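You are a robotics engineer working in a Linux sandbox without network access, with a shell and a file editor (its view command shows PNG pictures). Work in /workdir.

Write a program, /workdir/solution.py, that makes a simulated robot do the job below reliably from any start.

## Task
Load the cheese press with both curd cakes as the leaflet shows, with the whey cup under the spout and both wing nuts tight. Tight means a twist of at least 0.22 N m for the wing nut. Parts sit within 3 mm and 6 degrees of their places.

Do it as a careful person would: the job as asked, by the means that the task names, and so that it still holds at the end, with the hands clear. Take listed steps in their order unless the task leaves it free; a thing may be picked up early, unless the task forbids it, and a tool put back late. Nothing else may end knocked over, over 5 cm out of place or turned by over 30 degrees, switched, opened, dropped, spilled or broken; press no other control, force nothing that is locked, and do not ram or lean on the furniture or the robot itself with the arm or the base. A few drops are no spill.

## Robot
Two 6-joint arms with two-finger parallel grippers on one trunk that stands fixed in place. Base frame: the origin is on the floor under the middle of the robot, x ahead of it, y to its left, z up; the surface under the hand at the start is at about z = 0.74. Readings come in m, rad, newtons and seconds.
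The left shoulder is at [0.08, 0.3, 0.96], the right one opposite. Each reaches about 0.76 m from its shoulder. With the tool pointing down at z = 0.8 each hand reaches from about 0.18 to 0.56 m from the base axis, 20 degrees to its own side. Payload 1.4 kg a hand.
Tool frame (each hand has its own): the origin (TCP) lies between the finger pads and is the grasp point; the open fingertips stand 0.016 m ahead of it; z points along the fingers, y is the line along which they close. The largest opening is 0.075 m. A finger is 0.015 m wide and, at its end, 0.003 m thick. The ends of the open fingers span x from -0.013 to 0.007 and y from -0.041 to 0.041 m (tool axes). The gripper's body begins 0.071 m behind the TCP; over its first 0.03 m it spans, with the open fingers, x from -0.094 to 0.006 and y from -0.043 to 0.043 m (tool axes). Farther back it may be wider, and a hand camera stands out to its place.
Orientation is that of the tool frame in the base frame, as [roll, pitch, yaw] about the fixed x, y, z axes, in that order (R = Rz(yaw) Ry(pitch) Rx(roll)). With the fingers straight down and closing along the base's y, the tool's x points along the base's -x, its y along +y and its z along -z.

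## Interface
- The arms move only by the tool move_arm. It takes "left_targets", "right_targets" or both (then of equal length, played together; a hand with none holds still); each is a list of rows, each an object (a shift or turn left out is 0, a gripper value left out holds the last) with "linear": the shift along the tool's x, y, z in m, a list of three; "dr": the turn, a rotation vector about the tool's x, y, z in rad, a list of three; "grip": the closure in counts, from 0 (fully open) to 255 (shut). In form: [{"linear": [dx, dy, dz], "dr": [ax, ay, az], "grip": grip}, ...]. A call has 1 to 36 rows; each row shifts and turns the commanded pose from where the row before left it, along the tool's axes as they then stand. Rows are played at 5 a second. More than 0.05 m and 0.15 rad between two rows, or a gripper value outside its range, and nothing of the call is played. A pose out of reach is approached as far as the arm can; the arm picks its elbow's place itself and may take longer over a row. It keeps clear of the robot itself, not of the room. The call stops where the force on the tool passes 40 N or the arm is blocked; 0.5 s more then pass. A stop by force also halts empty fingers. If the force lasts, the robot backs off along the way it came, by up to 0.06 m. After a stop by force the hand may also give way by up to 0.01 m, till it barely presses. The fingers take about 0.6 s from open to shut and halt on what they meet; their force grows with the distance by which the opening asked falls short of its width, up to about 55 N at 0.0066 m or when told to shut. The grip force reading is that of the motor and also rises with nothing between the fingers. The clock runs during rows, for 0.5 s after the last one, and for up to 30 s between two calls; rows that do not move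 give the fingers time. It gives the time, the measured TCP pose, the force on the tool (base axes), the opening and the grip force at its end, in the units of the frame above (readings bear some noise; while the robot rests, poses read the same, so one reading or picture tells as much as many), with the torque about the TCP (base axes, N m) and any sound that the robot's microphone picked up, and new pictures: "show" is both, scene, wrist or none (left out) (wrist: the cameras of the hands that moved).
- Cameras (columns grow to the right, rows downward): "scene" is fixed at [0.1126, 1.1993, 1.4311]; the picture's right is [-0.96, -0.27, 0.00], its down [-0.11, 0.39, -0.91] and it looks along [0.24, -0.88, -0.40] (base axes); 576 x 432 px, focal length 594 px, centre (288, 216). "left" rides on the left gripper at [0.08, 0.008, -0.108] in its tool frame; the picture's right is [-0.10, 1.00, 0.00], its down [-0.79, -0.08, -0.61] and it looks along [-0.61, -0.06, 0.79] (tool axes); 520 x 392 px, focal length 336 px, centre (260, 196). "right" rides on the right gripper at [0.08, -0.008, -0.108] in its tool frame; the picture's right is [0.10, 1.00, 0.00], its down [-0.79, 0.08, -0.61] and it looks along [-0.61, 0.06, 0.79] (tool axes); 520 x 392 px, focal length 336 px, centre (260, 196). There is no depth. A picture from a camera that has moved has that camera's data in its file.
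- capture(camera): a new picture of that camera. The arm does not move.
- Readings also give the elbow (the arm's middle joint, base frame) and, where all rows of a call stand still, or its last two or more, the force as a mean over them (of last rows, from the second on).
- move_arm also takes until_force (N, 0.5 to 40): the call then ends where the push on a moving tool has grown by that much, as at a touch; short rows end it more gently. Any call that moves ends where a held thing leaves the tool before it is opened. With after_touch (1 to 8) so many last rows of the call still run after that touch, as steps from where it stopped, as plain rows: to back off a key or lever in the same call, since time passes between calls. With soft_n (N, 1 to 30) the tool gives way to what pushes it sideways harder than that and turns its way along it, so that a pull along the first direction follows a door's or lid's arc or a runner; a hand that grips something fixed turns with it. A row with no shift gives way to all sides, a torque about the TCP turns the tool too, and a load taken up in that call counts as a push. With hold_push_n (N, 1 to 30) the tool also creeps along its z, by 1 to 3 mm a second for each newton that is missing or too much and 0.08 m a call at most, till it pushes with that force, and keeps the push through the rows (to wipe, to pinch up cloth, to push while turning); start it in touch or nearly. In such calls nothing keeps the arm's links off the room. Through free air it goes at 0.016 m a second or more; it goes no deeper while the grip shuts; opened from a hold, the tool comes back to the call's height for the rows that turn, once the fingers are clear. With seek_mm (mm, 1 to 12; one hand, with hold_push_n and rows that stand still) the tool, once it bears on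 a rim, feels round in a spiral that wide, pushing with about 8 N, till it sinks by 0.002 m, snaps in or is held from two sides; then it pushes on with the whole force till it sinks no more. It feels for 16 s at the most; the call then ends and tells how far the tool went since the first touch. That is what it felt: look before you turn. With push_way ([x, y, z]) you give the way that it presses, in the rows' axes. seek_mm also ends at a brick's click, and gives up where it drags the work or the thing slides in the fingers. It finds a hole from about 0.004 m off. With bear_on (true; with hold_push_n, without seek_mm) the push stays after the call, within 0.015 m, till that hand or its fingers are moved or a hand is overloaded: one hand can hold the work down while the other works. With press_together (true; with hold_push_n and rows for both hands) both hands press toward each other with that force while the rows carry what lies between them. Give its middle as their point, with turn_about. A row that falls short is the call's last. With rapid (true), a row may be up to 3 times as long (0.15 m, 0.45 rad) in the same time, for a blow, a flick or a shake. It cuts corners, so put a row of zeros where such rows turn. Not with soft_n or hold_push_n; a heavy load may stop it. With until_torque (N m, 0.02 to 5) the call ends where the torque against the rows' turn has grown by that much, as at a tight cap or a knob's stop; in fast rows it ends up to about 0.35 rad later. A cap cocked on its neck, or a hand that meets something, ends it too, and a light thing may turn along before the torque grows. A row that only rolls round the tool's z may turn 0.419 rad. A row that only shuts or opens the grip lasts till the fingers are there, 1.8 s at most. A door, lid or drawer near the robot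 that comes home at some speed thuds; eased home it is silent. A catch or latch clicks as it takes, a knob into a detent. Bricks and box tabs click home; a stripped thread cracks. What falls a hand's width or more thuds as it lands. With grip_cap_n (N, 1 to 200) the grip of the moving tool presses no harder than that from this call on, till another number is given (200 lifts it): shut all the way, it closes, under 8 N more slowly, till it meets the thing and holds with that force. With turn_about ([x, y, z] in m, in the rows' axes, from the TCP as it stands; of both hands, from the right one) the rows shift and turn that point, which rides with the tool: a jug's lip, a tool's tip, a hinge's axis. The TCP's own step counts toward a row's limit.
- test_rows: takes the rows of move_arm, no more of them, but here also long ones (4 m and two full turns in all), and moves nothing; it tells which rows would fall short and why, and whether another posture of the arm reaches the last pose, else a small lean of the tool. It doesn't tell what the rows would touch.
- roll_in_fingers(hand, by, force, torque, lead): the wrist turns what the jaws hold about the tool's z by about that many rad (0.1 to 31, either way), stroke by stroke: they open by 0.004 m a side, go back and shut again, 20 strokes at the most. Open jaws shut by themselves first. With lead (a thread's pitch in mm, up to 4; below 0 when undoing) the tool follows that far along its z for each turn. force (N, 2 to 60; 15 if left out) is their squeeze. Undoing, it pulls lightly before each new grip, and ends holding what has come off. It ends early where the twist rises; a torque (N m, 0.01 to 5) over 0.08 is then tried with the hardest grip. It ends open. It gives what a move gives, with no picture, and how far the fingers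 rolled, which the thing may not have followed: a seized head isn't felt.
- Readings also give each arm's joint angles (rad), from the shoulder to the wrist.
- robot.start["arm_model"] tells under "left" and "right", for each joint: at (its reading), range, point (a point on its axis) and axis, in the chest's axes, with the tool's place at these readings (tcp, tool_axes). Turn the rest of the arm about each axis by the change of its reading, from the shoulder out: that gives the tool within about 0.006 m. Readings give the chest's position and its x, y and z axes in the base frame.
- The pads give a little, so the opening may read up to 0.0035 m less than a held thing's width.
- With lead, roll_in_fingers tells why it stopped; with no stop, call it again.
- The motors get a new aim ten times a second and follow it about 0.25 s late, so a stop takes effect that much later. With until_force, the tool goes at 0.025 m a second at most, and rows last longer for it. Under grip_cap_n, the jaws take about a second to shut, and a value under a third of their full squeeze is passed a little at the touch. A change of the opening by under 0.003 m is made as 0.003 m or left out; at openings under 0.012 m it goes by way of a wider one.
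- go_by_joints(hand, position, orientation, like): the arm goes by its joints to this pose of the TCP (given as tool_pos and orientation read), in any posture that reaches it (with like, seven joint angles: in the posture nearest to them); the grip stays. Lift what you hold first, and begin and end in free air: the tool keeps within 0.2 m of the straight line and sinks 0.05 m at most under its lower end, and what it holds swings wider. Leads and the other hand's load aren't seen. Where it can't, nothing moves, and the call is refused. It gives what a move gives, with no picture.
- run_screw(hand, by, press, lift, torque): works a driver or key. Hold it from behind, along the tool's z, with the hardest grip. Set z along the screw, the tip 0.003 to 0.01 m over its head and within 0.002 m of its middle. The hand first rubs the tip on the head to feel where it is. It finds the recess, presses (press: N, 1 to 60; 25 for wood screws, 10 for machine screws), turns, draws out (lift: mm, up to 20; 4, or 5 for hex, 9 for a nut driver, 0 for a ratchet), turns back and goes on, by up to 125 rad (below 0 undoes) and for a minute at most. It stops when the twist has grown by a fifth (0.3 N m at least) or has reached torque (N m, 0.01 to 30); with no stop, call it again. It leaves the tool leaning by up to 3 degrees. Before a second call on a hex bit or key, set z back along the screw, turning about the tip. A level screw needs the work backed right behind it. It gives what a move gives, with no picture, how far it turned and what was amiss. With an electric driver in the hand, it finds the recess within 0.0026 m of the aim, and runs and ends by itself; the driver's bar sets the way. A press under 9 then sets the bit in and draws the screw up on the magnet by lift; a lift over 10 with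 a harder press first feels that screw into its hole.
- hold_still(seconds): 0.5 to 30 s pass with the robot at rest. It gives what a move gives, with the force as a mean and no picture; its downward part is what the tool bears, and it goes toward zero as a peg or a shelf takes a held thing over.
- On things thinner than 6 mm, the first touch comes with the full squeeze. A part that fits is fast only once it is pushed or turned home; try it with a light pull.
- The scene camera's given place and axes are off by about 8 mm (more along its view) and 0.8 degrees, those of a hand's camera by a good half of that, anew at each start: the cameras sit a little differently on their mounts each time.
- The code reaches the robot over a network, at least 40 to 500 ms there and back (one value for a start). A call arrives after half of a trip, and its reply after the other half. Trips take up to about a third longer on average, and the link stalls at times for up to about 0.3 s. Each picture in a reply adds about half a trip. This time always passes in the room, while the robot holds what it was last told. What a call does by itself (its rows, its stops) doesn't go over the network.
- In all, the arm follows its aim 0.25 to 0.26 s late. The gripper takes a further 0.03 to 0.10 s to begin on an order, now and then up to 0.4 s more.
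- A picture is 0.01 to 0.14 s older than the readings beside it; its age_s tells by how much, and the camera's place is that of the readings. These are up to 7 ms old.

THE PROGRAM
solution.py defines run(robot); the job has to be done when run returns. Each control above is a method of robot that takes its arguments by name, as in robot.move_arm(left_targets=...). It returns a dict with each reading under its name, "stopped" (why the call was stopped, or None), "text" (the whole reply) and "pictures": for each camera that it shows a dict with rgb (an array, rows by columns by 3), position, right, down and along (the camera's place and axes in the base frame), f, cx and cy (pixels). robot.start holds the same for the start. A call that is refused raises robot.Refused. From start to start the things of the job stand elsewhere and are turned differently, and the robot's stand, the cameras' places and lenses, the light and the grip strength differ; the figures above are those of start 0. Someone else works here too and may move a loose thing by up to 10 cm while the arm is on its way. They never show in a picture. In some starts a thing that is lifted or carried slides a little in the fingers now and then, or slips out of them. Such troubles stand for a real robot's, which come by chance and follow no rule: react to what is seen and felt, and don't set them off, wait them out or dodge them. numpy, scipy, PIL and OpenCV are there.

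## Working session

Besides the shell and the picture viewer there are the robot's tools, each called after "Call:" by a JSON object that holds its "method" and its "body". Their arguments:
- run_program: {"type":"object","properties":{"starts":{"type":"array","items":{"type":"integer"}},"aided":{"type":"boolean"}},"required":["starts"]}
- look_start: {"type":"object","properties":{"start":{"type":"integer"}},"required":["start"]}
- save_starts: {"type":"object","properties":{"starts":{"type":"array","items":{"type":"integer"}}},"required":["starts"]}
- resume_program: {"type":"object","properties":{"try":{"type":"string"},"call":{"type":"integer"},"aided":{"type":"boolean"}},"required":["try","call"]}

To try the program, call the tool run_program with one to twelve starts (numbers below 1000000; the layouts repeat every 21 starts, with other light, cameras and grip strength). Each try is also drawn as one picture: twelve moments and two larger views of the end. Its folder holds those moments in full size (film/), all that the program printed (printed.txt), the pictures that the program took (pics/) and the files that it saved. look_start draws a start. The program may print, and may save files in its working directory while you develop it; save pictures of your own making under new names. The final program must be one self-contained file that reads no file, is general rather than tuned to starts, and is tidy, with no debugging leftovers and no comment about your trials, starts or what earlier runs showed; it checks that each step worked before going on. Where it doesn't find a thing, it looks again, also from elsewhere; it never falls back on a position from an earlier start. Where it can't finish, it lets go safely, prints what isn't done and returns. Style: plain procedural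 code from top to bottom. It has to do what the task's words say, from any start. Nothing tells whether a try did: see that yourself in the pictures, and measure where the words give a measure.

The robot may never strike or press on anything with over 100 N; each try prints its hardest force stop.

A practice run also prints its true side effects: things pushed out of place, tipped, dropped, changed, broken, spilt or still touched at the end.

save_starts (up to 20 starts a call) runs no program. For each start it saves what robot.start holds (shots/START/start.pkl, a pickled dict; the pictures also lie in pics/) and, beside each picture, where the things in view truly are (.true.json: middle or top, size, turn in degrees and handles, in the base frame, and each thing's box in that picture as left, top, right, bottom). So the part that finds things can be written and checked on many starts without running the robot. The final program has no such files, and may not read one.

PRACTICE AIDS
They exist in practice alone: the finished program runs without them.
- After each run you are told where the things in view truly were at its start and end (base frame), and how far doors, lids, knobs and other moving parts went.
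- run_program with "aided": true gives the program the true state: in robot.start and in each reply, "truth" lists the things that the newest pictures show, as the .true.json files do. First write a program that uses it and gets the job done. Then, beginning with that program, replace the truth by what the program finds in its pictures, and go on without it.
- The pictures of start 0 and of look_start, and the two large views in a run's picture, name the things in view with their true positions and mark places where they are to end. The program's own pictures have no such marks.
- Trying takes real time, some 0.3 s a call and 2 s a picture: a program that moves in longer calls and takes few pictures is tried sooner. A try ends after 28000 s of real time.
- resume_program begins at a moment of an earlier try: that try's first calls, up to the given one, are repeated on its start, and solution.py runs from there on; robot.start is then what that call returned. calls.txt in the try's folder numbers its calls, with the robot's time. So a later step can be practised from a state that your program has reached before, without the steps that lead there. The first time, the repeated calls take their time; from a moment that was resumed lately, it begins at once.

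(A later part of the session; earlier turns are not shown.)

```bash
cd /workdir/dev/src; cat 10_head.py 20_shapes.py 25_parts.py 30_arm.py
```

```text
"""Load the cheese press: cup, pan, moulds, cakes, followers, bar and wing nuts.

The hand cameras do all the measuring.  The edges of simple solid models are fitted to each
picture, and one Kalman filter keeps the places of the parts together with the errors of the
arms and of the camera mounts.  Units are metres, radians and newtons.
"""
import heapq

import cv2
import numpy as np
from numpy.linalg import inv, norm
from scipy.spatial import ConvexHull
from scipy.spatial.transform import Rotation

TABLE = 0.74
OPEN = 0.075
JOINTS = [0, 1, 3, 4, 5, 6]
UP = np.array([0.0, 0.0, 1.0])


class Record:
    """Named values."""

    def __init__(self, **values):
        vars(self).update(values)


class Trouble(Exception):
    """A step that did not work."""


world = Record()


# ---------------------------------------------------------------- rigid motions

def frame(position=(0, 0, 0), turn=(0, 0, 0)):
    pose = np.eye(4)
    pose[:3, :3] = Rotation.from_rotvec(turn).as_matrix()
    pose[:3, 3] = position
    return pose


def upright(x, y, z, yaw=0.0):
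    return frame((x, y, z), (0, 0, yaw))


def leaning(position, heading, lean, spin=0.0):
    """Tool pose whose fingers lean from straight down toward the heading."""
    return (frame(position, (0, 0, heading)) @ frame(turn=(0, np.pi - lean, 0))
            @ frame(turn=(0, 0, spin)))


def shifted(pose, by):
    pose = np.array(pose)
    pose[..., :3, 3] += by
    return pose


def carry(pose, points):
    return points @ np.swapaxes(pose[..., :3, :3], -1, -2) + pose[..., None, :3, 3]


def turn_of(matrix):
    return Rotation.from_matrix(matrix[..., :3, :3]).as_rotvec()


def yaw_of(pose):
    return np.arctan2(pose[1, 0], pose[0, 0])


def tilt_of(pose):
    return np.arccos(np.clip(pose[2, 2], -1, 1))


def wrapped(angle, period=2 * np.pi):
    return (angle + period / 2) % period - period / 2


def unit(vectors):
    return vectors / np.maximum(norm(vectors, axis=-1, keepdims=True), 1e-12)


def cross_matrix(v):
    return np.cross(np.eye(3), v)


def adjoint(pose):
    rot = pose[:3, :3]
    return np.block([[rot, cross_matrix(pose[:3, 3]) @ rot], [np.zeros((3, 3)), rot]])


# ---------------------------------------------------------------- solid models

def block(corners, lines=()):
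    """A convex solid, with the polylines of it that show in pictures."""
    corners = np.array(corners, float)
    hull = ConvexHull(corners)
    return Record(planes=np.unique(hull.equations.round(6), axis=0), faces=corners[hull.simplices],
                  lines=[np.array(line, float) for line in lines])


def box(x0, x1, y0, y1, z0, z1, shows='tsb'):
    """Shows its top, side and bottom edges as the letters say."""
    ring = [(x0, y0), (x1, y0), (x1, y1), (x0, y1), (x0, y0)]
    top, bottom = [(x, y, z1) for x, y in ring], [(x, y, z0) for x, y in ring]
    lines = [top] * ('t' in shows) + [bottom] * ('b' in shows)
    return block(top + bottom, lines + list(zip(top[1:], bottom[1:])) * ('s' in shows))


def polar(x, y, radius, z, angle):
    return np.c_[x + radius * np.cos(angle), y + radius * np.sin(angle), z + 0 * angle]


def circle(x, y, radius, z, count=48):
    return polar(x, y, radius, z, np.linspace(0, 2 * np.pi, count + 1))


def tube(x, y, inner, outer, z0, z1, shows='tsb', profile=None):
    """An upright tube; besides the letters of a box, i is its inner rim and f its inner foot.
    Its side may show as a turned profile of (radius, height)."""
    profile = np.array(profile or [(outer, z0), (outer, z1)])
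    rims = dict(t=profile[-1], b=profile[0], i=(inner, z1), f=(inner, z0))
    return Record(size=(x, y, inner, outer, z0, z1), sides=[(x, y, profile)] * ('s' in shows),
                  lines=[circle(x, y, *rims[key]) for key in shows if key in rims])


def along_lines(lines, step):
    """Evenly spaced points on polylines, and the directions there."""
    points, ways = [np.zeros((0, 3))], [np.zeros((0, 3))]
    for line in lines:
        legs = np.diff(line, axis=0)
        ends = np.r_[0, np.cumsum(norm(legs, axis=1))]
        count = max(1, round(ends[-1] / step))
        at = (np.arange(count) + 0.5) * ends[-1] / count
        leg = np.searchsorted(ends, at) - 1
        points.append(line[leg] + unit(legs[leg]) * (at - ends[leg])[:, None])
        ways.append(unit(legs[leg]))
    return np.vstack(points), np.vstack(ways)


def skin_of(solid, step):
    """Points that cover the outside of a solid."""
    if hasattr(solid, 'size'):
        x, y, _, outer, z0, z1 = solid.size
        return np.vstack([circle(x, y, outer, z, int(6.3 * outer / step) + 4)
                          for z in np.linspace(z0, z1, int((z1 - z0) / step) + 2)])
    count = int(np.ptp(solid.faces, axis=1).max() / step) + 2
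    mix = np.array([(a, b, count - a - b) for a in range(count + 1) for b in range(count + 1 - a)])
    points = (mix @ solid.faces / count).reshape(-1, 3)
    points = points[np.unique(np.round(points / step), axis=0, return_index=True)[1]]
    return np.vstack([points, np.unique(solid.faces.reshape(-1, 3), axis=0)])


def model(*solids, step=0.009, gleam=0.0):
    blocks = [s.planes for s in solids if hasattr(s, 'planes')]
    most = max([len(planes) for planes in blocks], default=1)
    points, ways = along_lines([line for s in solids for line in s.lines], 0.001)
    skin = np.vstack([skin_of(s, step) for s in solids])
    return Record(
        planes=np.array([np.resize(planes, (most, 4)) for planes in blocks]).reshape(-1, most, 4),
        tubes=np.array([s.size for s in solids if hasattr(s, 'size')]).reshape(-1, 6),
        sides=[side for s in solids for side in getattr(s, 'sides', ())],
        points=points, ways=ways, skin=skin, low=skin.min(0), high=skin.max(0), gleam=gleam, squeeze=np.eye(3))


def squeezed(shape, along, ratio):
    return Record(**{**vars(shape), 'squeeze': np.eye(3) - (1 - ratio) * np.outer(along, along)})


def outline(shape, eye):
    """Edge points and their directions, with the sides of round solids as the eye sees them."""
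    lines, eye = [], eye @ inv(shape.squeeze)
    for x, y, profile in shape.sides:
        toward, away = np.arctan2(eye[1] - y, eye[0] - x), np.hypot(eye[0] - x, eye[1] - y)
        (radius, z), (out, up) = profile[:-1].T, np.diff(profile, axis=0).T
        spread = np.arccos(np.clip((radius + out / (up + 1e-9) * (eye[2] - z)) / away, -1, 1))
        for s in SIDES:
            lines += [polar(x, y, *profile[k:k + 2].T, toward + s * spread[k]) for k in np.flatnonzero(np.sin(spread) > 0.01)]
            lines += [polar(x, y, *profile[k + 1], toward + s * np.linspace(*spread[k:k + 2], 16))
                      for k in np.flatnonzero(np.diff(spread))]
    points, ways = along_lines(lines, 0.001)
    return np.vstack([shape.points, points]) @ shape.squeeze, np.vstack([shape.ways, ways]) @ shape.squeeze


def covered(shape, points, eye, grow):
    """Which points the shape, grown a little, hides from the eye."""
    points, ray = points @ inv(shape.squeeze), (eye - points) @ inv(shape.squeeze)
    normals, level = shape.planes[..., :3], shape.planes[..., 3] - grow
    rate = np.tensordot(ray, normals, (1, 2)) + 1e-12
    cut = -(np.tensordot(points, normals, (1, 2)) + level) / rate
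    inside = np.where(rate > 0, cut, 1).min(2, initial=1) - np.where(rate < 0, cut, 0).max(2, initial=0)

    x, y, inner, outer, z0, z1 = shape.tubes.T
    ends = (np.stack([z0 - grow, z1 + grow])[:, None] - points[:, 2:]) / (ray[:, 2:] + 1e-12)
    first, last = np.maximum(ends.min(0), 0), np.minimum(ends.max(0), 1)
    dx, dy = points[:, :1] - x, points[:, 1:2] - y
    flat = ray[:, :1] ** 2 + ray[:, 1:2] ** 2 + 1e-12
    nearest = -(dx * ray[:, :1] + dy * ray[:, 1:2]) / flat
    chords = []
    for radius in (outer + grow, np.maximum(inner - grow, 0) * (inner > 0)):
        half = np.sqrt(np.maximum(nearest ** 2 - (dx ** 2 + dy ** 2 - radius ** 2) / flat, 0))
        chords.append(np.maximum(np.minimum(last, nearest + half) - np.maximum(first, nearest - half), 0))
    return np.hstack([inside, chords[0] - chords[1]]).max(1) * norm(ray, axis=1) > 0.0003


def distance(shape, points):
    """Distance of points from the shape; negative inside."""
    to_blocks = (np.tensordot(points, shape.planes[..., :3], (1, 2)) + shape.planes[..., 3]).max(2)
    x, y, inner, outer, z0, z1 = shape.tubes.T
    radius = np.hypot(points[:, :1] - x, points[:, 1:2] - y)
    side = np.maximum(radius - outer, np.where(inner > 0, inner - radius, -1))
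    end = np.maximum(z0 - points[:, 2:], points[:, 2:] - z1)
    to_tubes = np.where(np.minimum(side, end) > 0, np.hypot(side, end), np.maximum(side, end))
    return np.hstack([to_blocks, to_tubes]).min(1)


# ---------------------------------------------------------------- the parts and the hand

PLATE = 0.010
BED = 0.062
ROD_Y = 0.100
ROD_TOP = 0.210
CUP_X = -0.0893
MOULD_Y = 0.040
SIDES = (1, -1)

PRESS = model(
    box(-0.124, 0.0623, -0.1343, 0.1343, 0.002, PLATE, 'tb'),
    box(-0.058, 0.058, -0.1245, 0.1245, 0.0434, BED),
    tube(CUP_X, 0, 0.0254, 0.0309, PLATE, 0.0165, 'tbif'),
    *[box(-0.05, 0.05, s * 0.1 - 0.015, s * 0.1 + 0.015, PLATE, 0.0434, '') for s in SIDES],
    *[tube(0, s * ROD_Y, 0, 0.00385, BED, ROD_TOP, 'ts') for s in SIDES],
    *[tube(0, s * ROD_Y, 0, 0.0089, BED, 0.064, 't') for s in SIDES],
    *[tube(a * x, s * y, 0, 0.0026, BED, 0.0696, 'sb')
      for a in SIDES for s in SIDES for x, y in ((0.0491, 0.055), (0.0278, 0.0873))])

PAN = model(
    box(-0.0437, 0.0437, -0.0825, 0.0825, 0, 0.0037, 't'),
    box(0.0416, 0.0437, -0.0825, 0.0825, 0.0037, 0.0175, 't'),
    box(-0.0749, -0.0437, -0.0116, 0.0116, 0, 0.0037, 't'),
    *[box(-0.0437, 0.0437, s * 0.0804, s * 0.0825, 0.0037, 0.0175, 't') for s in SIDES],
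    *[box(-0.0437, -0.0416, s * 0.0123, s * 0.0825, 0.0037, 0.0175, 't') for s in SIDES],
    *[box(-0.0749, -0.0437, s * 0.0095, s * 0.0116, 0.0037, 0.0119, 't') for s in SIDES],
    *[tube(0, s * MOULD_Y, 0.0306, 0.0334, 0.0037, 0.0079, 'tif') for s in SIDES], gleam=0.55)

WING = np.array([(8, 2.8), (15.8, 5.5), (21.8, 14.4), (20.2, 21.2), (18.1, 22.1), (11.2, 20.1), (8, 12)]) / 1000
WINGS = [[[(s * x, y, z) for x, z in WING] for y in (-0.0019, 0.0019)] for s in SIDES]
CAKE = [(0, 0), (0.0225, 0), (0.0247, 0.0014), (0.0255, 0.004), (0.0255, 0.041), (0.0248, 0.0434), (0.0229, 0.0452), (0, 0.0452)]

SHAPES = dict(
    press=PRESS,
    pan=PAN,
    cup=model(tube(0, 0, 0.0215, 0.0245, 0.0015, 0.044, 'tsbi'), tube(0, 0, 0, 0.023, 0, 0.002, '')),
    mould=model(tube(0, 0, 0.0281, 0.0296, 0, 0.070, 'tsbi'), tube(0, 0, 0, 0.0281, 0, 0.0035, '')),
    board=model(box(-0.085, 0.085, -0.045, 0.045, 0, 0.012)),
    cake=model(tube(0, 0, 0, 0.0255, 0.004, 0.041, 's', CAKE), tube(0, 0, 0, 0.0225, 0, 0.045, '')),
    follower=model(tube(0, 0, 0, 0.026, 0.001, 0.0118), tube(0, 0, 0, 0.011, 0.0142, 0.054),
                   tube(0, 0, 0, 0.0105, 0, 0.014, '')),
    bar=model(box(-0.12, 0.12, -0.016, 0.016, 0, 0.016),
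              *[tube(s * ROD_Y, 0, 0, 0.0048, 0.0159, 0.016, 't') for s in SIDES]),
    nut=model(tube(0, 0, 0.004, 0.00885, 0, 0.0122, 'tsbi'), *[block(np.vstack(faces), faces) for faces in WINGS]))

WEIGHTS = dict(cup=1.1, pan=2.5, mould=0.4, cake=0.9, follower=0.3, bar=0.8, nut=0.3)

# A finger as (x, y, z) from its gripping face: its thick straight back and its thin slanted edge.
FINGER_BACK = np.array([(6.5, 2.6, 15.5), (6.7, 3.0, 11.5), (6.7, 4.3, 6.5), (6.7, 6.2, -3.5),
                        (6.7, 7.8, -14.5), (6.7, 12.5, -24), (6.7, 15.5, -32.5),
                        (6.7, 18.4, -39.5), (6.7, 21.3, -45.5), (6.7, 24.7, -53.5)]) / 1000
FINGER_EDGE = np.array([(6.5, 0.2, 15.8), (-3, 0.2, 15.5), (-6.1, 0.1, 13.5), (-8.8, 0.1, 10.2),
                        (-14.6, 0, 4.5), (-19.5, 0.3, -1.8), (-25, 0.7, -7.5), (-32.4, 1, -16),
                        (-40, 1.5, -24.2), (-50, 2.2, -34.5)]) / 1000
FINGER_TIP = np.vstack([FINGER_BACK[:5], FINGER_EDGE[:8], [(0.0067, 0, -0.016), (-0.0324, 0.004, -0.016)]])
FINGER_ROOT = np.vstack([FINGER_BACK[4:], FINGER_EDGE[7:], [(0.0067, 0, -0.016), (0.0067, 0.002, -0.066),
                         (0.0067, 0.025, -0.066), (-0.088, 0.003, -0.066), (-0.088, 0.015, -0.066)]])
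FINGERS = [model(block(FINGER_TIP * (1, s, 1), [FINGER_EDGE * (1, s, 1), FINGER_BACK * (1, s, 1)]),
                 block(FINGER_ROOT * (1, s, 1)), step=0.007) for s in SIDES]
PALM = model(box(-0.094, 0.006, -0.048, 0.048, -0.101, -0.064, ''),
             tube(-0.044, 0, 0, 0.032, -0.2, -0.101, ''),
             box(-0.145, -0.075, -0.032, 0.032, -0.205, -0.135, ''), step=0.018)
CAMERA = model(box(0.068, 0.108, -0.024, 0.024, -0.138, -0.098, ''),
               box(-0.015, 0.07, -0.01, 0.01, -0.132, -0.112, ''), step=0.014)


# ---------------------------------------------------------------- arm kinematics

# An arm's unknowns in the filter: joint offsets, sag under gravity, what these two leave over
# in the present posture, how the arm stands on the trunk, and how the camera sits on the hand.
OFFSET, SAG, PLAY, STAND, MOUNT = [slice(k, k + 6) for k in range(0, 30, 6)]
PLAY_SPREAD = np.array([1, 1, 1.2, 1.5, 1.5, 1.5]) / 1000
ARM_SPREAD = np.r_[10, 15, 15, 40, 25, 45, 0, 15, 15, 25, 30, 0, 1000 * PLAY_SPREAD,
                   4, 2.5, 2, 4, 9, 0, 4, 4, 6, 8, 8, 8] / 1000
ARM_USUAL = np.r_[[0] * 6, 0, 19, 5, 88, 0, 0, [0] * 10, -15, [0] * 7] / 1000

# A joint's aim has to lead its angle.  The lead is made of an offset, gravity, the pull of the
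# cables, the load, friction, friction from gravity, and an offset and a friction of the posture.
DRIVE_USUAL = np.array([(0, 0, 0, 22, 7.5, 0, 0, 0), (0, -10, 0, 22, 5, 58, 0, 0), (0, 0, 0, 18, 8, 38, 0, 0),
                        (0, 0, 4, 50, 21, 25, 0, 0), (0, 0, 5, 70, 20, 20, 0, 0), (0, 0, 5.5, 70, 15, 0, 0, 0)]) / 1000
DRIVE_SPREAD = np.array([(1, 0, 1, 6, 1.5, 0, 2, 1.5), (2, 8, 3, 8, 2, 8, 3, 2), (3, 10, 3, 7, 3, 10, 4.5, 2.5),
                         (2, 20, 4, 25, 3, 20, 4, 2.5), (1, 20, 3, 30, 3, 20, 1.5, 2), (1, 0, 3, 30, 3, 0, 2, 2)]) / 1000


def add_unknowns(spread):
    """Make room in the filter; returns the indices of the new unknowns."""
    first = len(world.cov)
    world.cov = np.pad(world.cov, (0, len(spread)))
    world.cov[first:, first:] = np.diag(np.square(spread))
    return np.arange(first, len(world.cov))


def make_arm(name, side):
    given = world.reading['arm_model'][name]
    chest = np.array(world.reading['chest position'])
    axes = unit(np.array(given['axis'])[JOINTS])
    points = np.array(given['point'])[JOINTS] + chest
    screws = np.zeros((6, 4, 4))
    screws[:, :3, :3] = [cross_matrix(axis) for axis in axes]
    screws[:, :3, 3] = np.cross(points, axes)
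    along = unit(np.array([-0.6093, -0.0597 * side, 0.7907]))
    right = unit(np.array([-0.098 * side, 1, 0]))
    mount = frame((0.0808, 0.008 * side, -0.1082), turn_of(np.c_[right, np.cross(along, right), along]))
    at = np.array(given['at'])[JOINTS]
    return Record(
        name=name, side=side, base=points[0], axes=axes, points=points, screws=screws, at=at,
        zero=frame(np.array(given['tcp']) + chest, turn_of(np.array(given['tool_axes']).T)),
        limits=np.array(given['range'])[JOINTS].T, mount=mount, errors=ARM_USUAL.copy(),
        index=add_unknowns(ARM_SPREAD), stand=np.eye(4), q=at, aim=at, opening=OPEN, held=None,
        drive=DRIVE_USUAL.copy(), drive_cov=np.eye(8) * DRIVE_SPREAD[:, None] ** 2)


def chain(arm, q):
    """Tool pose at joint angles, and the tool's shift and turn for each joint."""
    angle = (q - arm.at)[..., None, None]
    links = np.eye(4) + np.sin(angle) * arm.screws + (1 - np.cos(angle)) * (arm.screws @ arm.screws)
    links[..., 0, :, :] = arm.stand @ links[..., 0, :, :]
    for joint in range(1, 6):
        links[..., joint, :, :] = links[..., joint - 1, :, :] @ links[..., joint, :, :]
    pose = links[..., 5, :, :] @ arm.zero
    axes = (links[..., :3, :3] @ arm.axes[..., None])[..., 0]
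    points = (links[..., :3, :3] @ arm.points[..., None])[..., 0] + links[..., :3, 3]
    shifts = np.cross(axes, pose[..., None, :3, 3] - points)
    return pose, np.swapaxes(np.concatenate([shifts, axes], -1), -1, -2)


def gravity_levers(arm, q, point=(-0.044, 0, -0.12)):
    pose, rates = chain(arm, q)
    middle = pose[..., :3, :3] @ point
    return -rates[..., 2, :] - np.cross(np.swapaxes(rates[..., 3:, :], -1, -2), middle[..., None, :])[..., 2]


def joint_errors(arm, q):
    return arm.errors[OFFSET] + arm.errors[SAG] * gravity_levers(arm, q) + arm.errors[PLAY]


def joints_of(arm):
    """The true joint angles, as far as they are known."""
    return arm.q + joint_errors(arm, arm.q)


def tool_of(arm):
    return chain(arm, joints_of(arm))[0]


def mount_of(arm):
    return arm.mount @ frame(*arm.errors[MOUNT].reshape(2, 3))


def tool_twists(arm):
    """How the tool shifts and turns, in its own axes, with each unknown of the filter."""
    pose, rates = chain(arm, joints_of(arm))
    rates = np.kron(np.eye(2), pose[:3, :3].T) @ rates
    twists = np.zeros((6, len(world.cov)))
    twists[:, arm.index[:STAND.stop]] = np.hstack([rates, rates * gravity_levers(arm, arm.q), rates,
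                                                   adjoint(inv(pose) @ frame(arm.base))])
    return twists


def solve_joints(arm, poses, near=None):
    """Joint angles for tool poses, and how far each is from the nearest limit (< 0: no solution)."""
    poses = np.reshape(poses, (-1, 4, 4))
    if near is None:
        wrist = carry(poses, np.array([[-0.044, 0, -0.166]]))[:, 0] - arm.base
        near = np.tile([0, 0.4, 1.5, 0.6, 1.57, 0], (len(poses), 1))
        near[:, 0] = np.arctan2(wrist[:, 1], wrist[:, 0]) * arm.axes[0, 2]
    q = np.broadcast_to(near, (len(poses), 6)).copy()
    low, high = arm.limits + np.outer((0.26, 0), np.eye(6)[2])
    weight = np.array([1, 1, 1, 0.25, 0.25, 0.25])
    for _ in range(25):
        now, rates = chain(arm, q)
        miss = np.c_[poses[:, :3, 3] - now[:, :3, 3], turn_of(poses @ np.swapaxes(now * (1, 1, 1, 0), 1, 2))] * weight
        if np.abs(miss).max() < 1e-5:
            break
        rates = rates * weight[:, None]
        across = np.swapaxes(rates, 1, 2)
        step = np.linalg.solve(across @ rates + 2e-5 * np.eye(6), across @ miss[..., None])[..., 0]
        q = np.clip(q + step / np.maximum(1, np.abs(step).max(1, keepdims=True) / 0.4), low, high)
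    room = np.minimum(q - low - (0, 0, 0.1, 0, 0, 0), high - q).min(1) - 0.06
    return q, np.where(norm(miss, axis=1) < 3e-4, room, -1.0)


def take_reading(reading):
    """Note the joints and grips of a reply; a changed posture loosens what is known of the play."""
    world.reading = reading
    for arm in world.arms:
        q = np.array(reading[arm.name + '_joint angles'])[JOINTS]
        change = np.abs(q - arm.q)
        kept = np.exp(-norm(change) - 0.15 * np.minimum(change / 0.004, 1) ** 2)
        play = arm.index[PLAY]
        world.cov[play] *= kept[:, None]
        world.cov[:, play] *= kept
        world.cov[play, play] += (1 - kept ** 2) * PLAY_SPREAD ** 2
        arm.errors[PLAY] *= kept
        arm.q, arm.opening = q, reading[arm.name + '_grip_width']


# ---------------------------------------------------------------- things

def add_thing(kind, pose, spread):
    thing = Record(kind=kind, shape=SHAPES[kind], pose=pose, holder=None, index=add_unknowns(spread),
                   done=False, share=None)
    world.things.append(thing)
    return thing


def reset_thing(thing, pose, spread, holder=None):
    """Forget what was known: the pose is in the holder's tool frame, or in the base frame."""
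    thing.pose, thing.holder = pose, holder
    world.cov[thing.index] = 0
    world.cov[:, thing.index] = 0
    world.cov[np.ix_(thing.index, thing.index)] = np.diag(np.square(spread)) if np.ndim(spread) == 1 else spread


def place_of(thing):
    return tool_of(thing.holder) @ thing.pose if thing.holder else thing.pose


def thing_twists(thing):
    twists = np.zeros((6, len(world.cov)))
    twists[:, thing.index] = np.eye(6)
    return twists + adjoint(inv(thing.pose)) @ tool_twists(thing.holder) if thing.holder else twists


def loosen(thing, spread, axes=np.eye(4)):
    """Allow for a thing having moved by about so much, along and about the axes of a frame in it."""
    moves = adjoint(axes) * spread
    world.cov[np.ix_(thing.index, thing.index)] += moves @ moves.T


def hand_over(thing, holder):
    """From now on the thing rides with this arm, or stands free."""
    twists, place = thing_twists(thing), place_of(thing)
    if thing.holder:
        thing.holder.held = None
    thing.holder, thing.pose, thing.shape = holder, place, SHAPES[thing.kind]
    if holder:
        holder.held, thing.pose = thing, inv(tool_of(holder)) @ place
        twists -= adjoint(inv(thing.pose)) @ tool_twists(holder)
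    change = np.eye(len(world.cov))
    change[thing.index] = twists
    world.cov = change @ world.cov @ change.T


def hand_parts(opening):
    """The solids of a hand in its tool frame."""
    fingers = [(shape, frame((0, s * opening / 2, 0))) for shape, s in zip(FINGERS, SIDES)]
    return fingers + [(PALM, np.eye(4)), (CAMERA, np.eye(4))]


def correct(change):
    for arm in world.arms:
        arm.errors += change[arm.index]
        arm.stand = frame(arm.base) @ frame(*arm.errors[STAND].reshape(2, 3)) @ frame(-arm.base)
    for thing in world.things:
        thing.pose = thing.pose @ frame(*change[thing.index].reshape(2, 3))
```

```bash
cd /workdir/dev/src; cat 40_vision.py 45_search.py
```

```text
# ---------------------------------------------------------------- fitting models to pictures

MISFIT = np.diag(np.square([0.00015] * 3 + [0.001] * 3))
SLIPPED = np.array([0.004, 0.0005, 0.004, 0.03, 0.1, 0.03])
NUDGED = np.array([0.005, 0.005, 0, 0, 0, 0.08])
WAYS = 8


def make_view(arm, picture):
    """A picture with maps of its edges in eight directions: sharp, wider and widest."""
    rgb = np.asarray(picture['rgb'], np.float32)
    soft = cv2.GaussianBlur(rgb, (0, 0), 0.9)
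    gain = 17.5 / (45 + cv2.blur(rgb.mean(2), (7, 7)))[..., None]
    gx, gy = gain * cv2.Sobel(soft, -1, 1, 0), gain * cv2.Sobel(soft, -1, 0, 1)
    xx, xy, yy = [(a * b).sum(2) for a, b in ((gx, gx), (gx, gy), (gy, gy))]
    maps = [[], [], []]
    for angle in np.arange(WAYS) * np.pi / WAYS:
        lead = float(np.cos(2 * angle)) * (xx - yy) + float(2 * np.sin(2 * angle)) * xy
        edge = np.maximum(lead / np.sqrt(xx + yy + 4) - 0.5, 0)
        edge /= edge + 5
        for level, size in zip(maps, (1, 3, 7)):
            level.append(cv2.GaussianBlur(cv2.dilate(edge, np.ones((size, size))), (0, 0), 0.3 + 0.35 * size))
    warm = np.clip((np.log((soft[..., 0] + 8) / (soft[..., 2] + 8)) - 0.15) / 0.25, 0, 1)
    white = np.clip((soft.min(2) / np.percentile(soft.min(2), 70) - 1) / 0.5, 0, 1) * (1 - warm)
    return Record(arm=arm, q=arm.q, opening=arm.opening, image=cv2.GaussianBlur(rgb, (0, 0), 0.6),
                  maps=np.array(maps), colours=dict(warm=warm, cold=1 - warm, white=white),
                  focal=picture['f'], centre=np.array([picture['cx'], picture['cy']]) - 0.5,
                  size=np.array(rgb.shape[1::-1]))


def camera_of(view):
    return chain(view.arm, view.q + joint_errors(view.arm, view.q))[0] @ mount_of(view.arm)


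def project(view, points):
    return view.focal * points[..., :2] / np.maximum(points[..., 2:], 0.02) + view.centre


def in_picture(view, pixels, border):
    return ((pixels > border) & (pixels < view.size - 1 - border)).all(-1)


def image_edges(view, seen, points, ways):
    """Pixels and normals of edge points, and how the pixels move with the pose."""
    nudges = np.eye(6)[:, None] * 1e-6
    pixels = project(view, carry(seen, points))
    tangent = unit(project(view, carry(seen, points + 1e-5 * ways)) - pixels)
    moved = project(view, carry(seen, points + nudges[..., :3] + np.cross(nudges[..., 3:], points)))
    return pixels, tangent[:, ::-1] * (-1, 1), np.moveaxis(moved - pixels, 0, 2) / 1e-6


def blockers(view, apart_from, fresh=True):
    """All solids that may hide something, in the camera's frame, with a margin for each."""
    from_base = inv(camera_of(view))
    found = [(t.shape, from_base @ place_of(t), 0.0005) for t in world.things if t is not apart_from]
    for arm in world.arms:
        if arm is view.arm:
            found += [(shape, inv(mount_of(arm)) @ at, 0.001) for shape, at in hand_parts(view.opening)[:3]]
        elif fresh:
            found += [(shape, from_base @ tool_of(arm) @ at, 0.003) for shape, at in hand_parts(arm.opening)]
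    return found


def visible_edges(view, shape, seen, others):
    """Edge points of a shape that show in the view, a few pixels apart."""
    eye = inv(seen)[:3, 3]
    points, ways = outline(shape, eye)
    ahead = carry(seen, points)
    pixels = project(view, ahead)
    length = norm(project(view, carry(seen, points + 0.001 * ways)) - pixels, axis=1)
    keep = np.diff(np.floor(np.cumsum(length) / 4), prepend=0) > 0
    keep &= (ahead[:, 2] > 0.04) & in_picture(view, pixels, 4)
    keep[keep] = ~covered(shape, points[keep], eye, -0.0001)
    for other, at, margin in others:
        keep[keep] = ~covered(other, carry(inv(at), ahead[keep]), inv(at)[:3, 3], margin)
    return points[keep], ways[keep]


def way_index(normals):
    return np.round(np.arctan2(normals[:, 1], normals[:, 0]) * WAYS / np.pi).astype(int) % WAYS


def edge_worth(pixels, normals):
    """Edges that lie on top of each other in the picture count only once."""
    apart = (pixels[:, None] - pixels).astype(np.float32)
    across = np.einsum('ijk,ik->ij', apart, normals.astype(np.float32))
    return np.minimum(1.6 / np.exp(-across ** 2 / 4 - (apart ** 2).sum(2) / 12.5).sum(1), 1)


def search_pose(view, pixels, normals, rates, worth, prior):
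    """Coarse fit: draw poses from the prior and close in on those whose edges meet the picture's."""
    chosen = np.searchsorted(np.cumsum(worth), np.linspace(0, 0.999 * worth.sum(), min(len(pixels), 160)))
    pixels, way, rates = pixels[chosen], way_index(normals[chosen]), rates[chosen]
    values, vectors = np.linalg.eigh(prior)
    rates = rates @ (vectors * np.sqrt(np.maximum(values, 0)))
    random = np.random.default_rng(0)
    draws = 1.3 * random.normal(size=(2500, 6))
    for _ in range(6):
        scatter = np.sqrt(np.mean(np.var(draws[:100] @ rates.reshape(-1, 6).T, axis=0)))
        at = np.clip(np.round(pixels + np.tensordot(draws, rates, (1, 2))), 0, view.size - 1).astype(int)
        score = view.maps[int(scatter > 2.5) + int(scatter > 7), way, at[..., 1], at[..., 0]].mean(1)
        best = draws[np.argsort(0.004 * (draws ** 2).sum(1) - score)[:30]]
        draws = np.vstack([best[random.integers(0, 30, 700)], best])
        draws[:700] += 0.6 * random.normal(size=(700, 30)) @ (best - best.mean(0)) / np.sqrt(30)
    return vectors * np.sqrt(np.maximum(values, 0)) @ best[:5].mean(0)


def find_edges(view, pixels, normals, reach, gleam):
    """How far along its normal each point is from an edge, and how clear that edge is.
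    On gleaming parts, thin bright lines count as edges too."""
    steps = np.arange(-reach - 2, reach + 2.1, 0.5)
    strip = 0
    for aside in (-1.3, 0, 1.3):
        at = pixels[:, None] + steps[:, None] * normals[:, None] + aside * normals[:, None, ::-1] * (1, -1)
        strip = strip + cv2.remap(view.image, at.astype(np.float32), None, cv2.INTER_CUBIC,
                                  borderMode=cv2.BORDER_REPLICATE) / 3
    ridge = np.maximum(2 * strip[:, 2:-2] - strip[:, 4:] - strip[:, :-4], 0)
    slope = np.hypot(norm(strip[:, 3:-1] - strip[:, 1:-3], axis=2), gleam * norm(ridge, axis=2))
    slope *= 140 / (45 + strip.mean((1, 2)))[:, None]
    before, here, after = slope[:, :-2], slope[:, 1:-1], slope[:, 2:]
    clear = np.where((here >= before) & (here > after) & (here > 3), here / (here + 12), 0)
    offset = steps[3:-3] + 0.25 * (before - after) / np.minimum(before - 2 * here + after, -1e-6)
    best = (clear * np.exp(-2 * (steps[3:-3] / reach) ** 2)).argmax(1)[:, None]
    offset, clear = [np.take_along_axis(a, best, 1)[:, 0] for a in (offset, clear)]
    return np.where(clear > 0, offset, 0), clear


def fit_edges(view, shape, seen, prior, others):
    """Fit the pose of a shape in the camera's frame; None if too little of it is in view."""
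    def posed(x):
        return seen @ frame(x[:3], x[3:])

    x = np.zeros(6)
    for stage, reach in enumerate((0, 4, 3, 2.5, 2, 2)):
        if stage in (0, 1, 3):
            points, ways = visible_edges(view, shape, posed(x), others)
            if len(points) < 12:
                return None
        pixels, normals, rates = image_edges(view, posed(x), points, ways)
        across = np.einsum('ni,nij->nj', normals, rates)
        if stage in (0, 1, 3):
            worth = edge_worth(pixels, normals)
        if stage == 0:
            if np.mean(across @ prior * across) * 6 > 1.5:
                x = search_pose(view, pixels, normals, rates, worth, prior)
            continue
        offset, clear = find_edges(view, pixels, normals, reach, shape.gleam)
        wanted, miss = offset + across @ x, offset
        for _ in range(4):
            weight = worth * clear / (1 + (miss * 4 / reach) ** 2) ** 2
            info, pull = across.T * weight @ across, across.T * weight @ wanted
            x = prior @ np.linalg.solve(np.eye(6) + info @ prior, pull)
            miss = wanted - across @ x
    return Record(info=info, pull=pull, x=x, pose=posed(x), count=worth.sum(),
                  share=np.average(np.minimum(2 * clear, 1) * (np.abs(miss) < 1), weights=worth),
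                  surprise=np.sqrt(max(x @ (pull - info @ x), 0)))


def camera_twists(arm, seen, twists):
    """How the pose of something in a camera's frame changes with each unknown."""
    camera = adjoint(inv(mount_of(arm))) @ tool_twists(arm)
    camera[:, arm.index[MOUNT]] += np.eye(6)
    return twists - adjoint(inv(seen)) @ camera


def learn(fit, twists):
    """Kalman update from a fit."""
    spread = twists @ world.cov
    gain = spread.T @ inv(np.eye(6) + fit.info @ (spread @ twists.T + MISFIT))
    world.cov -= gain @ fit.info @ spread
    world.cov = (world.cov + world.cov.T) / 2
    correct(gain @ fit.pull)


def measure(view, thing, least=0.65, heeded=False):
    """Update the filter from one thing in a view; gives the share of its edges that was found.
    A heeded thing that fits badly where it should be is tried again as if it had shifted."""
    seen = inv(camera_of(view)) @ place_of(thing)
    twists = camera_twists(view.arm, seen, thing_twists(thing))
    prior, others = twists @ world.cov @ twists.T + MISFIT, blockers(view, thing)
    fit = fit_edges(view, thing.shape, seen, prior, others)
    if fit is None:
        return None
    if heeded and thing.kind != 'press' and fit.count > 30:
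        spread, axes = (SLIPPED, inv(thing.pose)) if thing.holder else (NUDGED, np.eye(4))
        moves = adjoint(axes) * spread
        again = fit_edges(view, thing.shape, seen, prior + moves @ moves.T, others) if fit.share < 0.7 else None
        if again and again.share > max(least + 0.08, fit.share + 0.15):
            loosen(thing, spread, axes)
            fit = again
        elif fit.surprise > 4 and fit.share > least + 0.05:
            loosen(thing, spread / 4, axes)
            fit.surprise /= 2
    if fit.share < least or fit.surprise > (6 if heeded else 4):
        return 0.0 if fit.count > 30 and fit.share < 0.5 else None
    learn(fit, twists)
    return fit.share


def measure_fingers(view):
    """The camera's mount follows from where the open fingers show."""
    arm = view.arm
    lines = [line * (1, s, 1) + (0, s * view.opening / 2, 0) for s in SIDES for line in (FINGER_EDGE[1:], FINGER_BACK)]
    shape = model(block(np.eye(4, 3) * 0.001, lines))
    seen = inv(mount_of(arm))
    twists = camera_twists(arm, seen, tool_twists(arm))
    fit = fit_edges(view, shape, seen, twists @ world.cov @ twists.T + MISFIT, [])
    if fit is None or fit.share < 0.45:
        return False
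    learn(fit, twists)
    return True


# ---------------------------------------------------------------- searching the table

CELL = 0.003
PLAN = np.stack(np.meshgrid(np.arange(0.15, 0.85, CELL), np.arange(-0.7, 0.7, CELL), indexing='ij'), -1)


def rectangle(x, y, z):
    return np.array([(x, y, z), (-x, y, z), (-x, -y, z), (x, -y, z), (x, y, z)])


def pattern(lines, colour, spots, period=0.0):
    """What marks a part from above: level edges, spots of a colour, and its turn of symmetry."""
    points, ways = along_lines(lines, sum(norm(np.diff(line, axis=0), axis=1).sum() for line in lines) / 48)
    return Record(points=points, ways=ways, colour=colour, spots=np.array(spots, float), period=period)


PATTERNS = dict(
    press=pattern([rectangle(0.058, 0.1245, BED), rectangle(0.124, 0.1343, PLATE)[1:3],
                   circle(CUP_X, 0, 0.028, 0.0165)], 'warm', rectangle(0.04, 0.08, BED), np.pi / 2),
    board=pattern([rectangle(0.085, 0.045, 0.012)], 'warm', rectangle(0.078, 0.038, 0.012), np.pi),
    cake=pattern([circle(0, 0, 0.0245, 0.044)], 'white', circle(0, 0, 0.016, 0.045, 6)),
    mould=pattern([circle(0, 0, 0.0285, 0.070)], 'cold', circle(0, 0, 0.02, 0.070, 6)),
    follower=pattern([circle(0, 0, 0.026, 0.0115), circle(0, 0, 0.011, 0.054)], 'warm',
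                     np.vstack([circle(0, 0, 0.02, 0.0115, 5), circle(0, 0, 0.006, 0.054, 3)])),
    bar=pattern([rectangle(0.12, 0.016, 0.016)], 'warm', [(x, 0.008, 0.016) for x in np.linspace(-0.113, 0.113, 7)], np.pi),
    pan=pattern([rectangle(0.0422, 0.0815, 0.018), *[circle(0, s * MOULD_Y, 0.032, 0.005) for s in SIDES],
                 *[np.array([(-0.074, s * 0.01, 0.011), (-0.043, s * 0.01, 0.011)]) for s in SIDES]],
                'cold', rectangle(0.03, 0.06, 0.005), 2 * np.pi),
    cup=pattern([circle(0, 0, 0.0215, 0.044)], 'cold', circle(0, 0, 0.014, 0.044, 6)),
    nut=pattern([circle(0, 0, 0.009, 0.012), rectangle(0.02, 0.002, 0.018)], 'warm',
                [(x, 0, 0.012) for x in (-0.016, -0.009, 0.009, 0.016)], np.pi))
STANDING = np.array([0.004, 0.004, 0.0001, 0.0005, 0.0005, 0.06])


def plan_layers(views, height, colour):
    """Edges in eight directions and a colour, as the views show them on a level plane."""
    sums = np.zeros((WAYS + 2, *PLAN.shape[:2]), np.float32)
    cells = np.dstack([PLAN, np.full(PLAN.shape[:2], height)])
    for view in views:
        ahead = carry(inv(camera_of(view)), cells)
        pixels = project(view, ahead)
        shown = (ahead[..., 2] > 0.06) & in_picture(view, pixels, 3) & (ahead[..., 2] < 0.6)
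        for shape, at in hand_parts(view.opening)[:3]:
            to_part = inv(at) @ mount_of(view.arm)
            shown[shown] = ~covered(shape, carry(to_part, ahead[shown]), to_part[:3, 3], 0.0015)
        column, row = np.round(pixels[shown]).astype(int).T
        by_x, by_y = [rate[shown] for rate in np.gradient(pixels, axis=(0, 1))]
        weight = np.minimum(np.abs(by_x[:, 0] * by_y[:, 1] - by_x[:, 1] * by_y[:, 0]) / 10, 1)
        for way, angle in enumerate(np.arange(WAYS) * np.pi / WAYS):
            tangent = by_x * np.cos(angle) + by_y * np.sin(angle)
            sums[way][shown] += weight * view.maps[1, way_index(tangent[:, ::-1] * (-1, 1)), row, column]
        sums[WAYS][shown] += weight * view.colours[colour][row, column]
        sums[-1][shown] += weight
    sums[:WAYS] += 0.005
    sums[WAYS] += 0.02
    return np.pad(sums[:-1] / (sums[-1] + 0.04), ((0, 0), (64, 64), (64, 64)))


def likely_places(views, kind, floor, allowed):
    """The places where the pattern of a part matches best."""
    marks = PATTERNS[kind]
    layers = {z: plan_layers(views, floor + z, marks.colour)
              for z in set(np.r_[marks.points[:, 2], marks.spots[:, 2]].round(4))}

    def mean_at(points, channels):
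        total = 0
        for (i, j), z, channel in zip(np.round(points[:, :2] / CELL).astype(int) + 64, points[:, 2].round(4), channels):
            total = total + layers[z][channel, i:i + PLAN.shape[0], j:j + PLAN.shape[1]]
        return total / len(points)

    count = int(marks.period * norm(marks.points[:, :2], axis=1).max() / 0.005) + 1
    yaws = (np.arange(count) - count // 2) * marks.period / count
    best, best_yaw = np.zeros(PLAN.shape[:2]), np.zeros(PLAN.shape[:2])
    for yaw in yaws:
        turned = upright(0, 0, 0, yaw)
        score = (mean_at(carry(turned, marks.points), way_index(carry(turned, marks.ways)))
                 * mean_at(carry(turned, marks.spots), [WAYS] * len(marks.spots)) * allowed)
        best_yaw[score > best] = yaw
        best = np.maximum(best, score)
    places = []
    for _ in range(7):
        cell = np.unravel_index(best.argmax(), best.shape)
        if best[cell] > 0.06:
            places.append((best[cell], upright(*PLAN[cell], floor, best_yaw[cell])))
        best[norm(PLAN - PLAN[cell], axis=2) < 0.012] = 0
    return places


def judge_place(views, kind, pose, slack, apart_from):
    """Fit the whole model at a likely place; gives how well it matches and the better place."""
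    prior = np.diag(np.square(slack * np.array([0.004, 0.004, 0.002, 0.008, 0.008, 0.04])))
    fits = []
    for view in sorted(views, key=lambda view: norm(camera_of(view)[:3, 3] - pose[:3, 3])):
        seen = inv(camera_of(view)) @ pose
        if seen[2, 3] > 0.05 and len(fits) < 4:
            fit = fit_edges(view, SHAPES[kind], seen, prior, blockers(view, apart_from, False))
            if fit:
                fits.append((fit, camera_of(view) @ fit.pose))
    if not fits:
        return 0.0, pose
    weights = np.array([fit.count for fit, _ in fits])
    share = weights @ [fit.share for fit, _ in fits] / (weights.sum() + 12)
    found = max(fits, key=lambda pair: pair[0].count * pair[0].share)[1]
    return share, upright(*found[:2, 3], pose[2, 3], yaw_of(found))


def search(views, kind, floor=TABLE, within=2.0, slack=1.0, apart_from=None):
    """Places of a kind of part where nothing else is known to stand, the clearest first.
    A thing that is missed is sought within some way of where it was."""
    allowed = np.ones(PLAN.shape[:2], np.float32)
    if apart_from:
        allowed *= norm(PLAN - place_of(apart_from)[:2, 3], axis=2) < within
    cells = np.c_[PLAN.reshape(-1, 2), np.full(allowed.size, floor + 0.004)]
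    for thing in world.things:
        if thing is not apart_from and not thing.holder:
            local = carry(inv(thing.pose), cells)
            inside = ((local > thing.shape.low - (0.006, 0.006, 0)) & (local < thing.shape.high + (0.006, 0.006, 0))).all(1)
            allowed[inside.reshape(allowed.shape)] = 0
    found = []
    for score, pose in likely_places(views, kind, floor, allowed):
        share, pose = judge_place(views, kind, pose, slack, apart_from)
        found.append(Record(share=share, pose=pose, score=score * share))
    return sorted(found, key=lambda place: -place.score)
```

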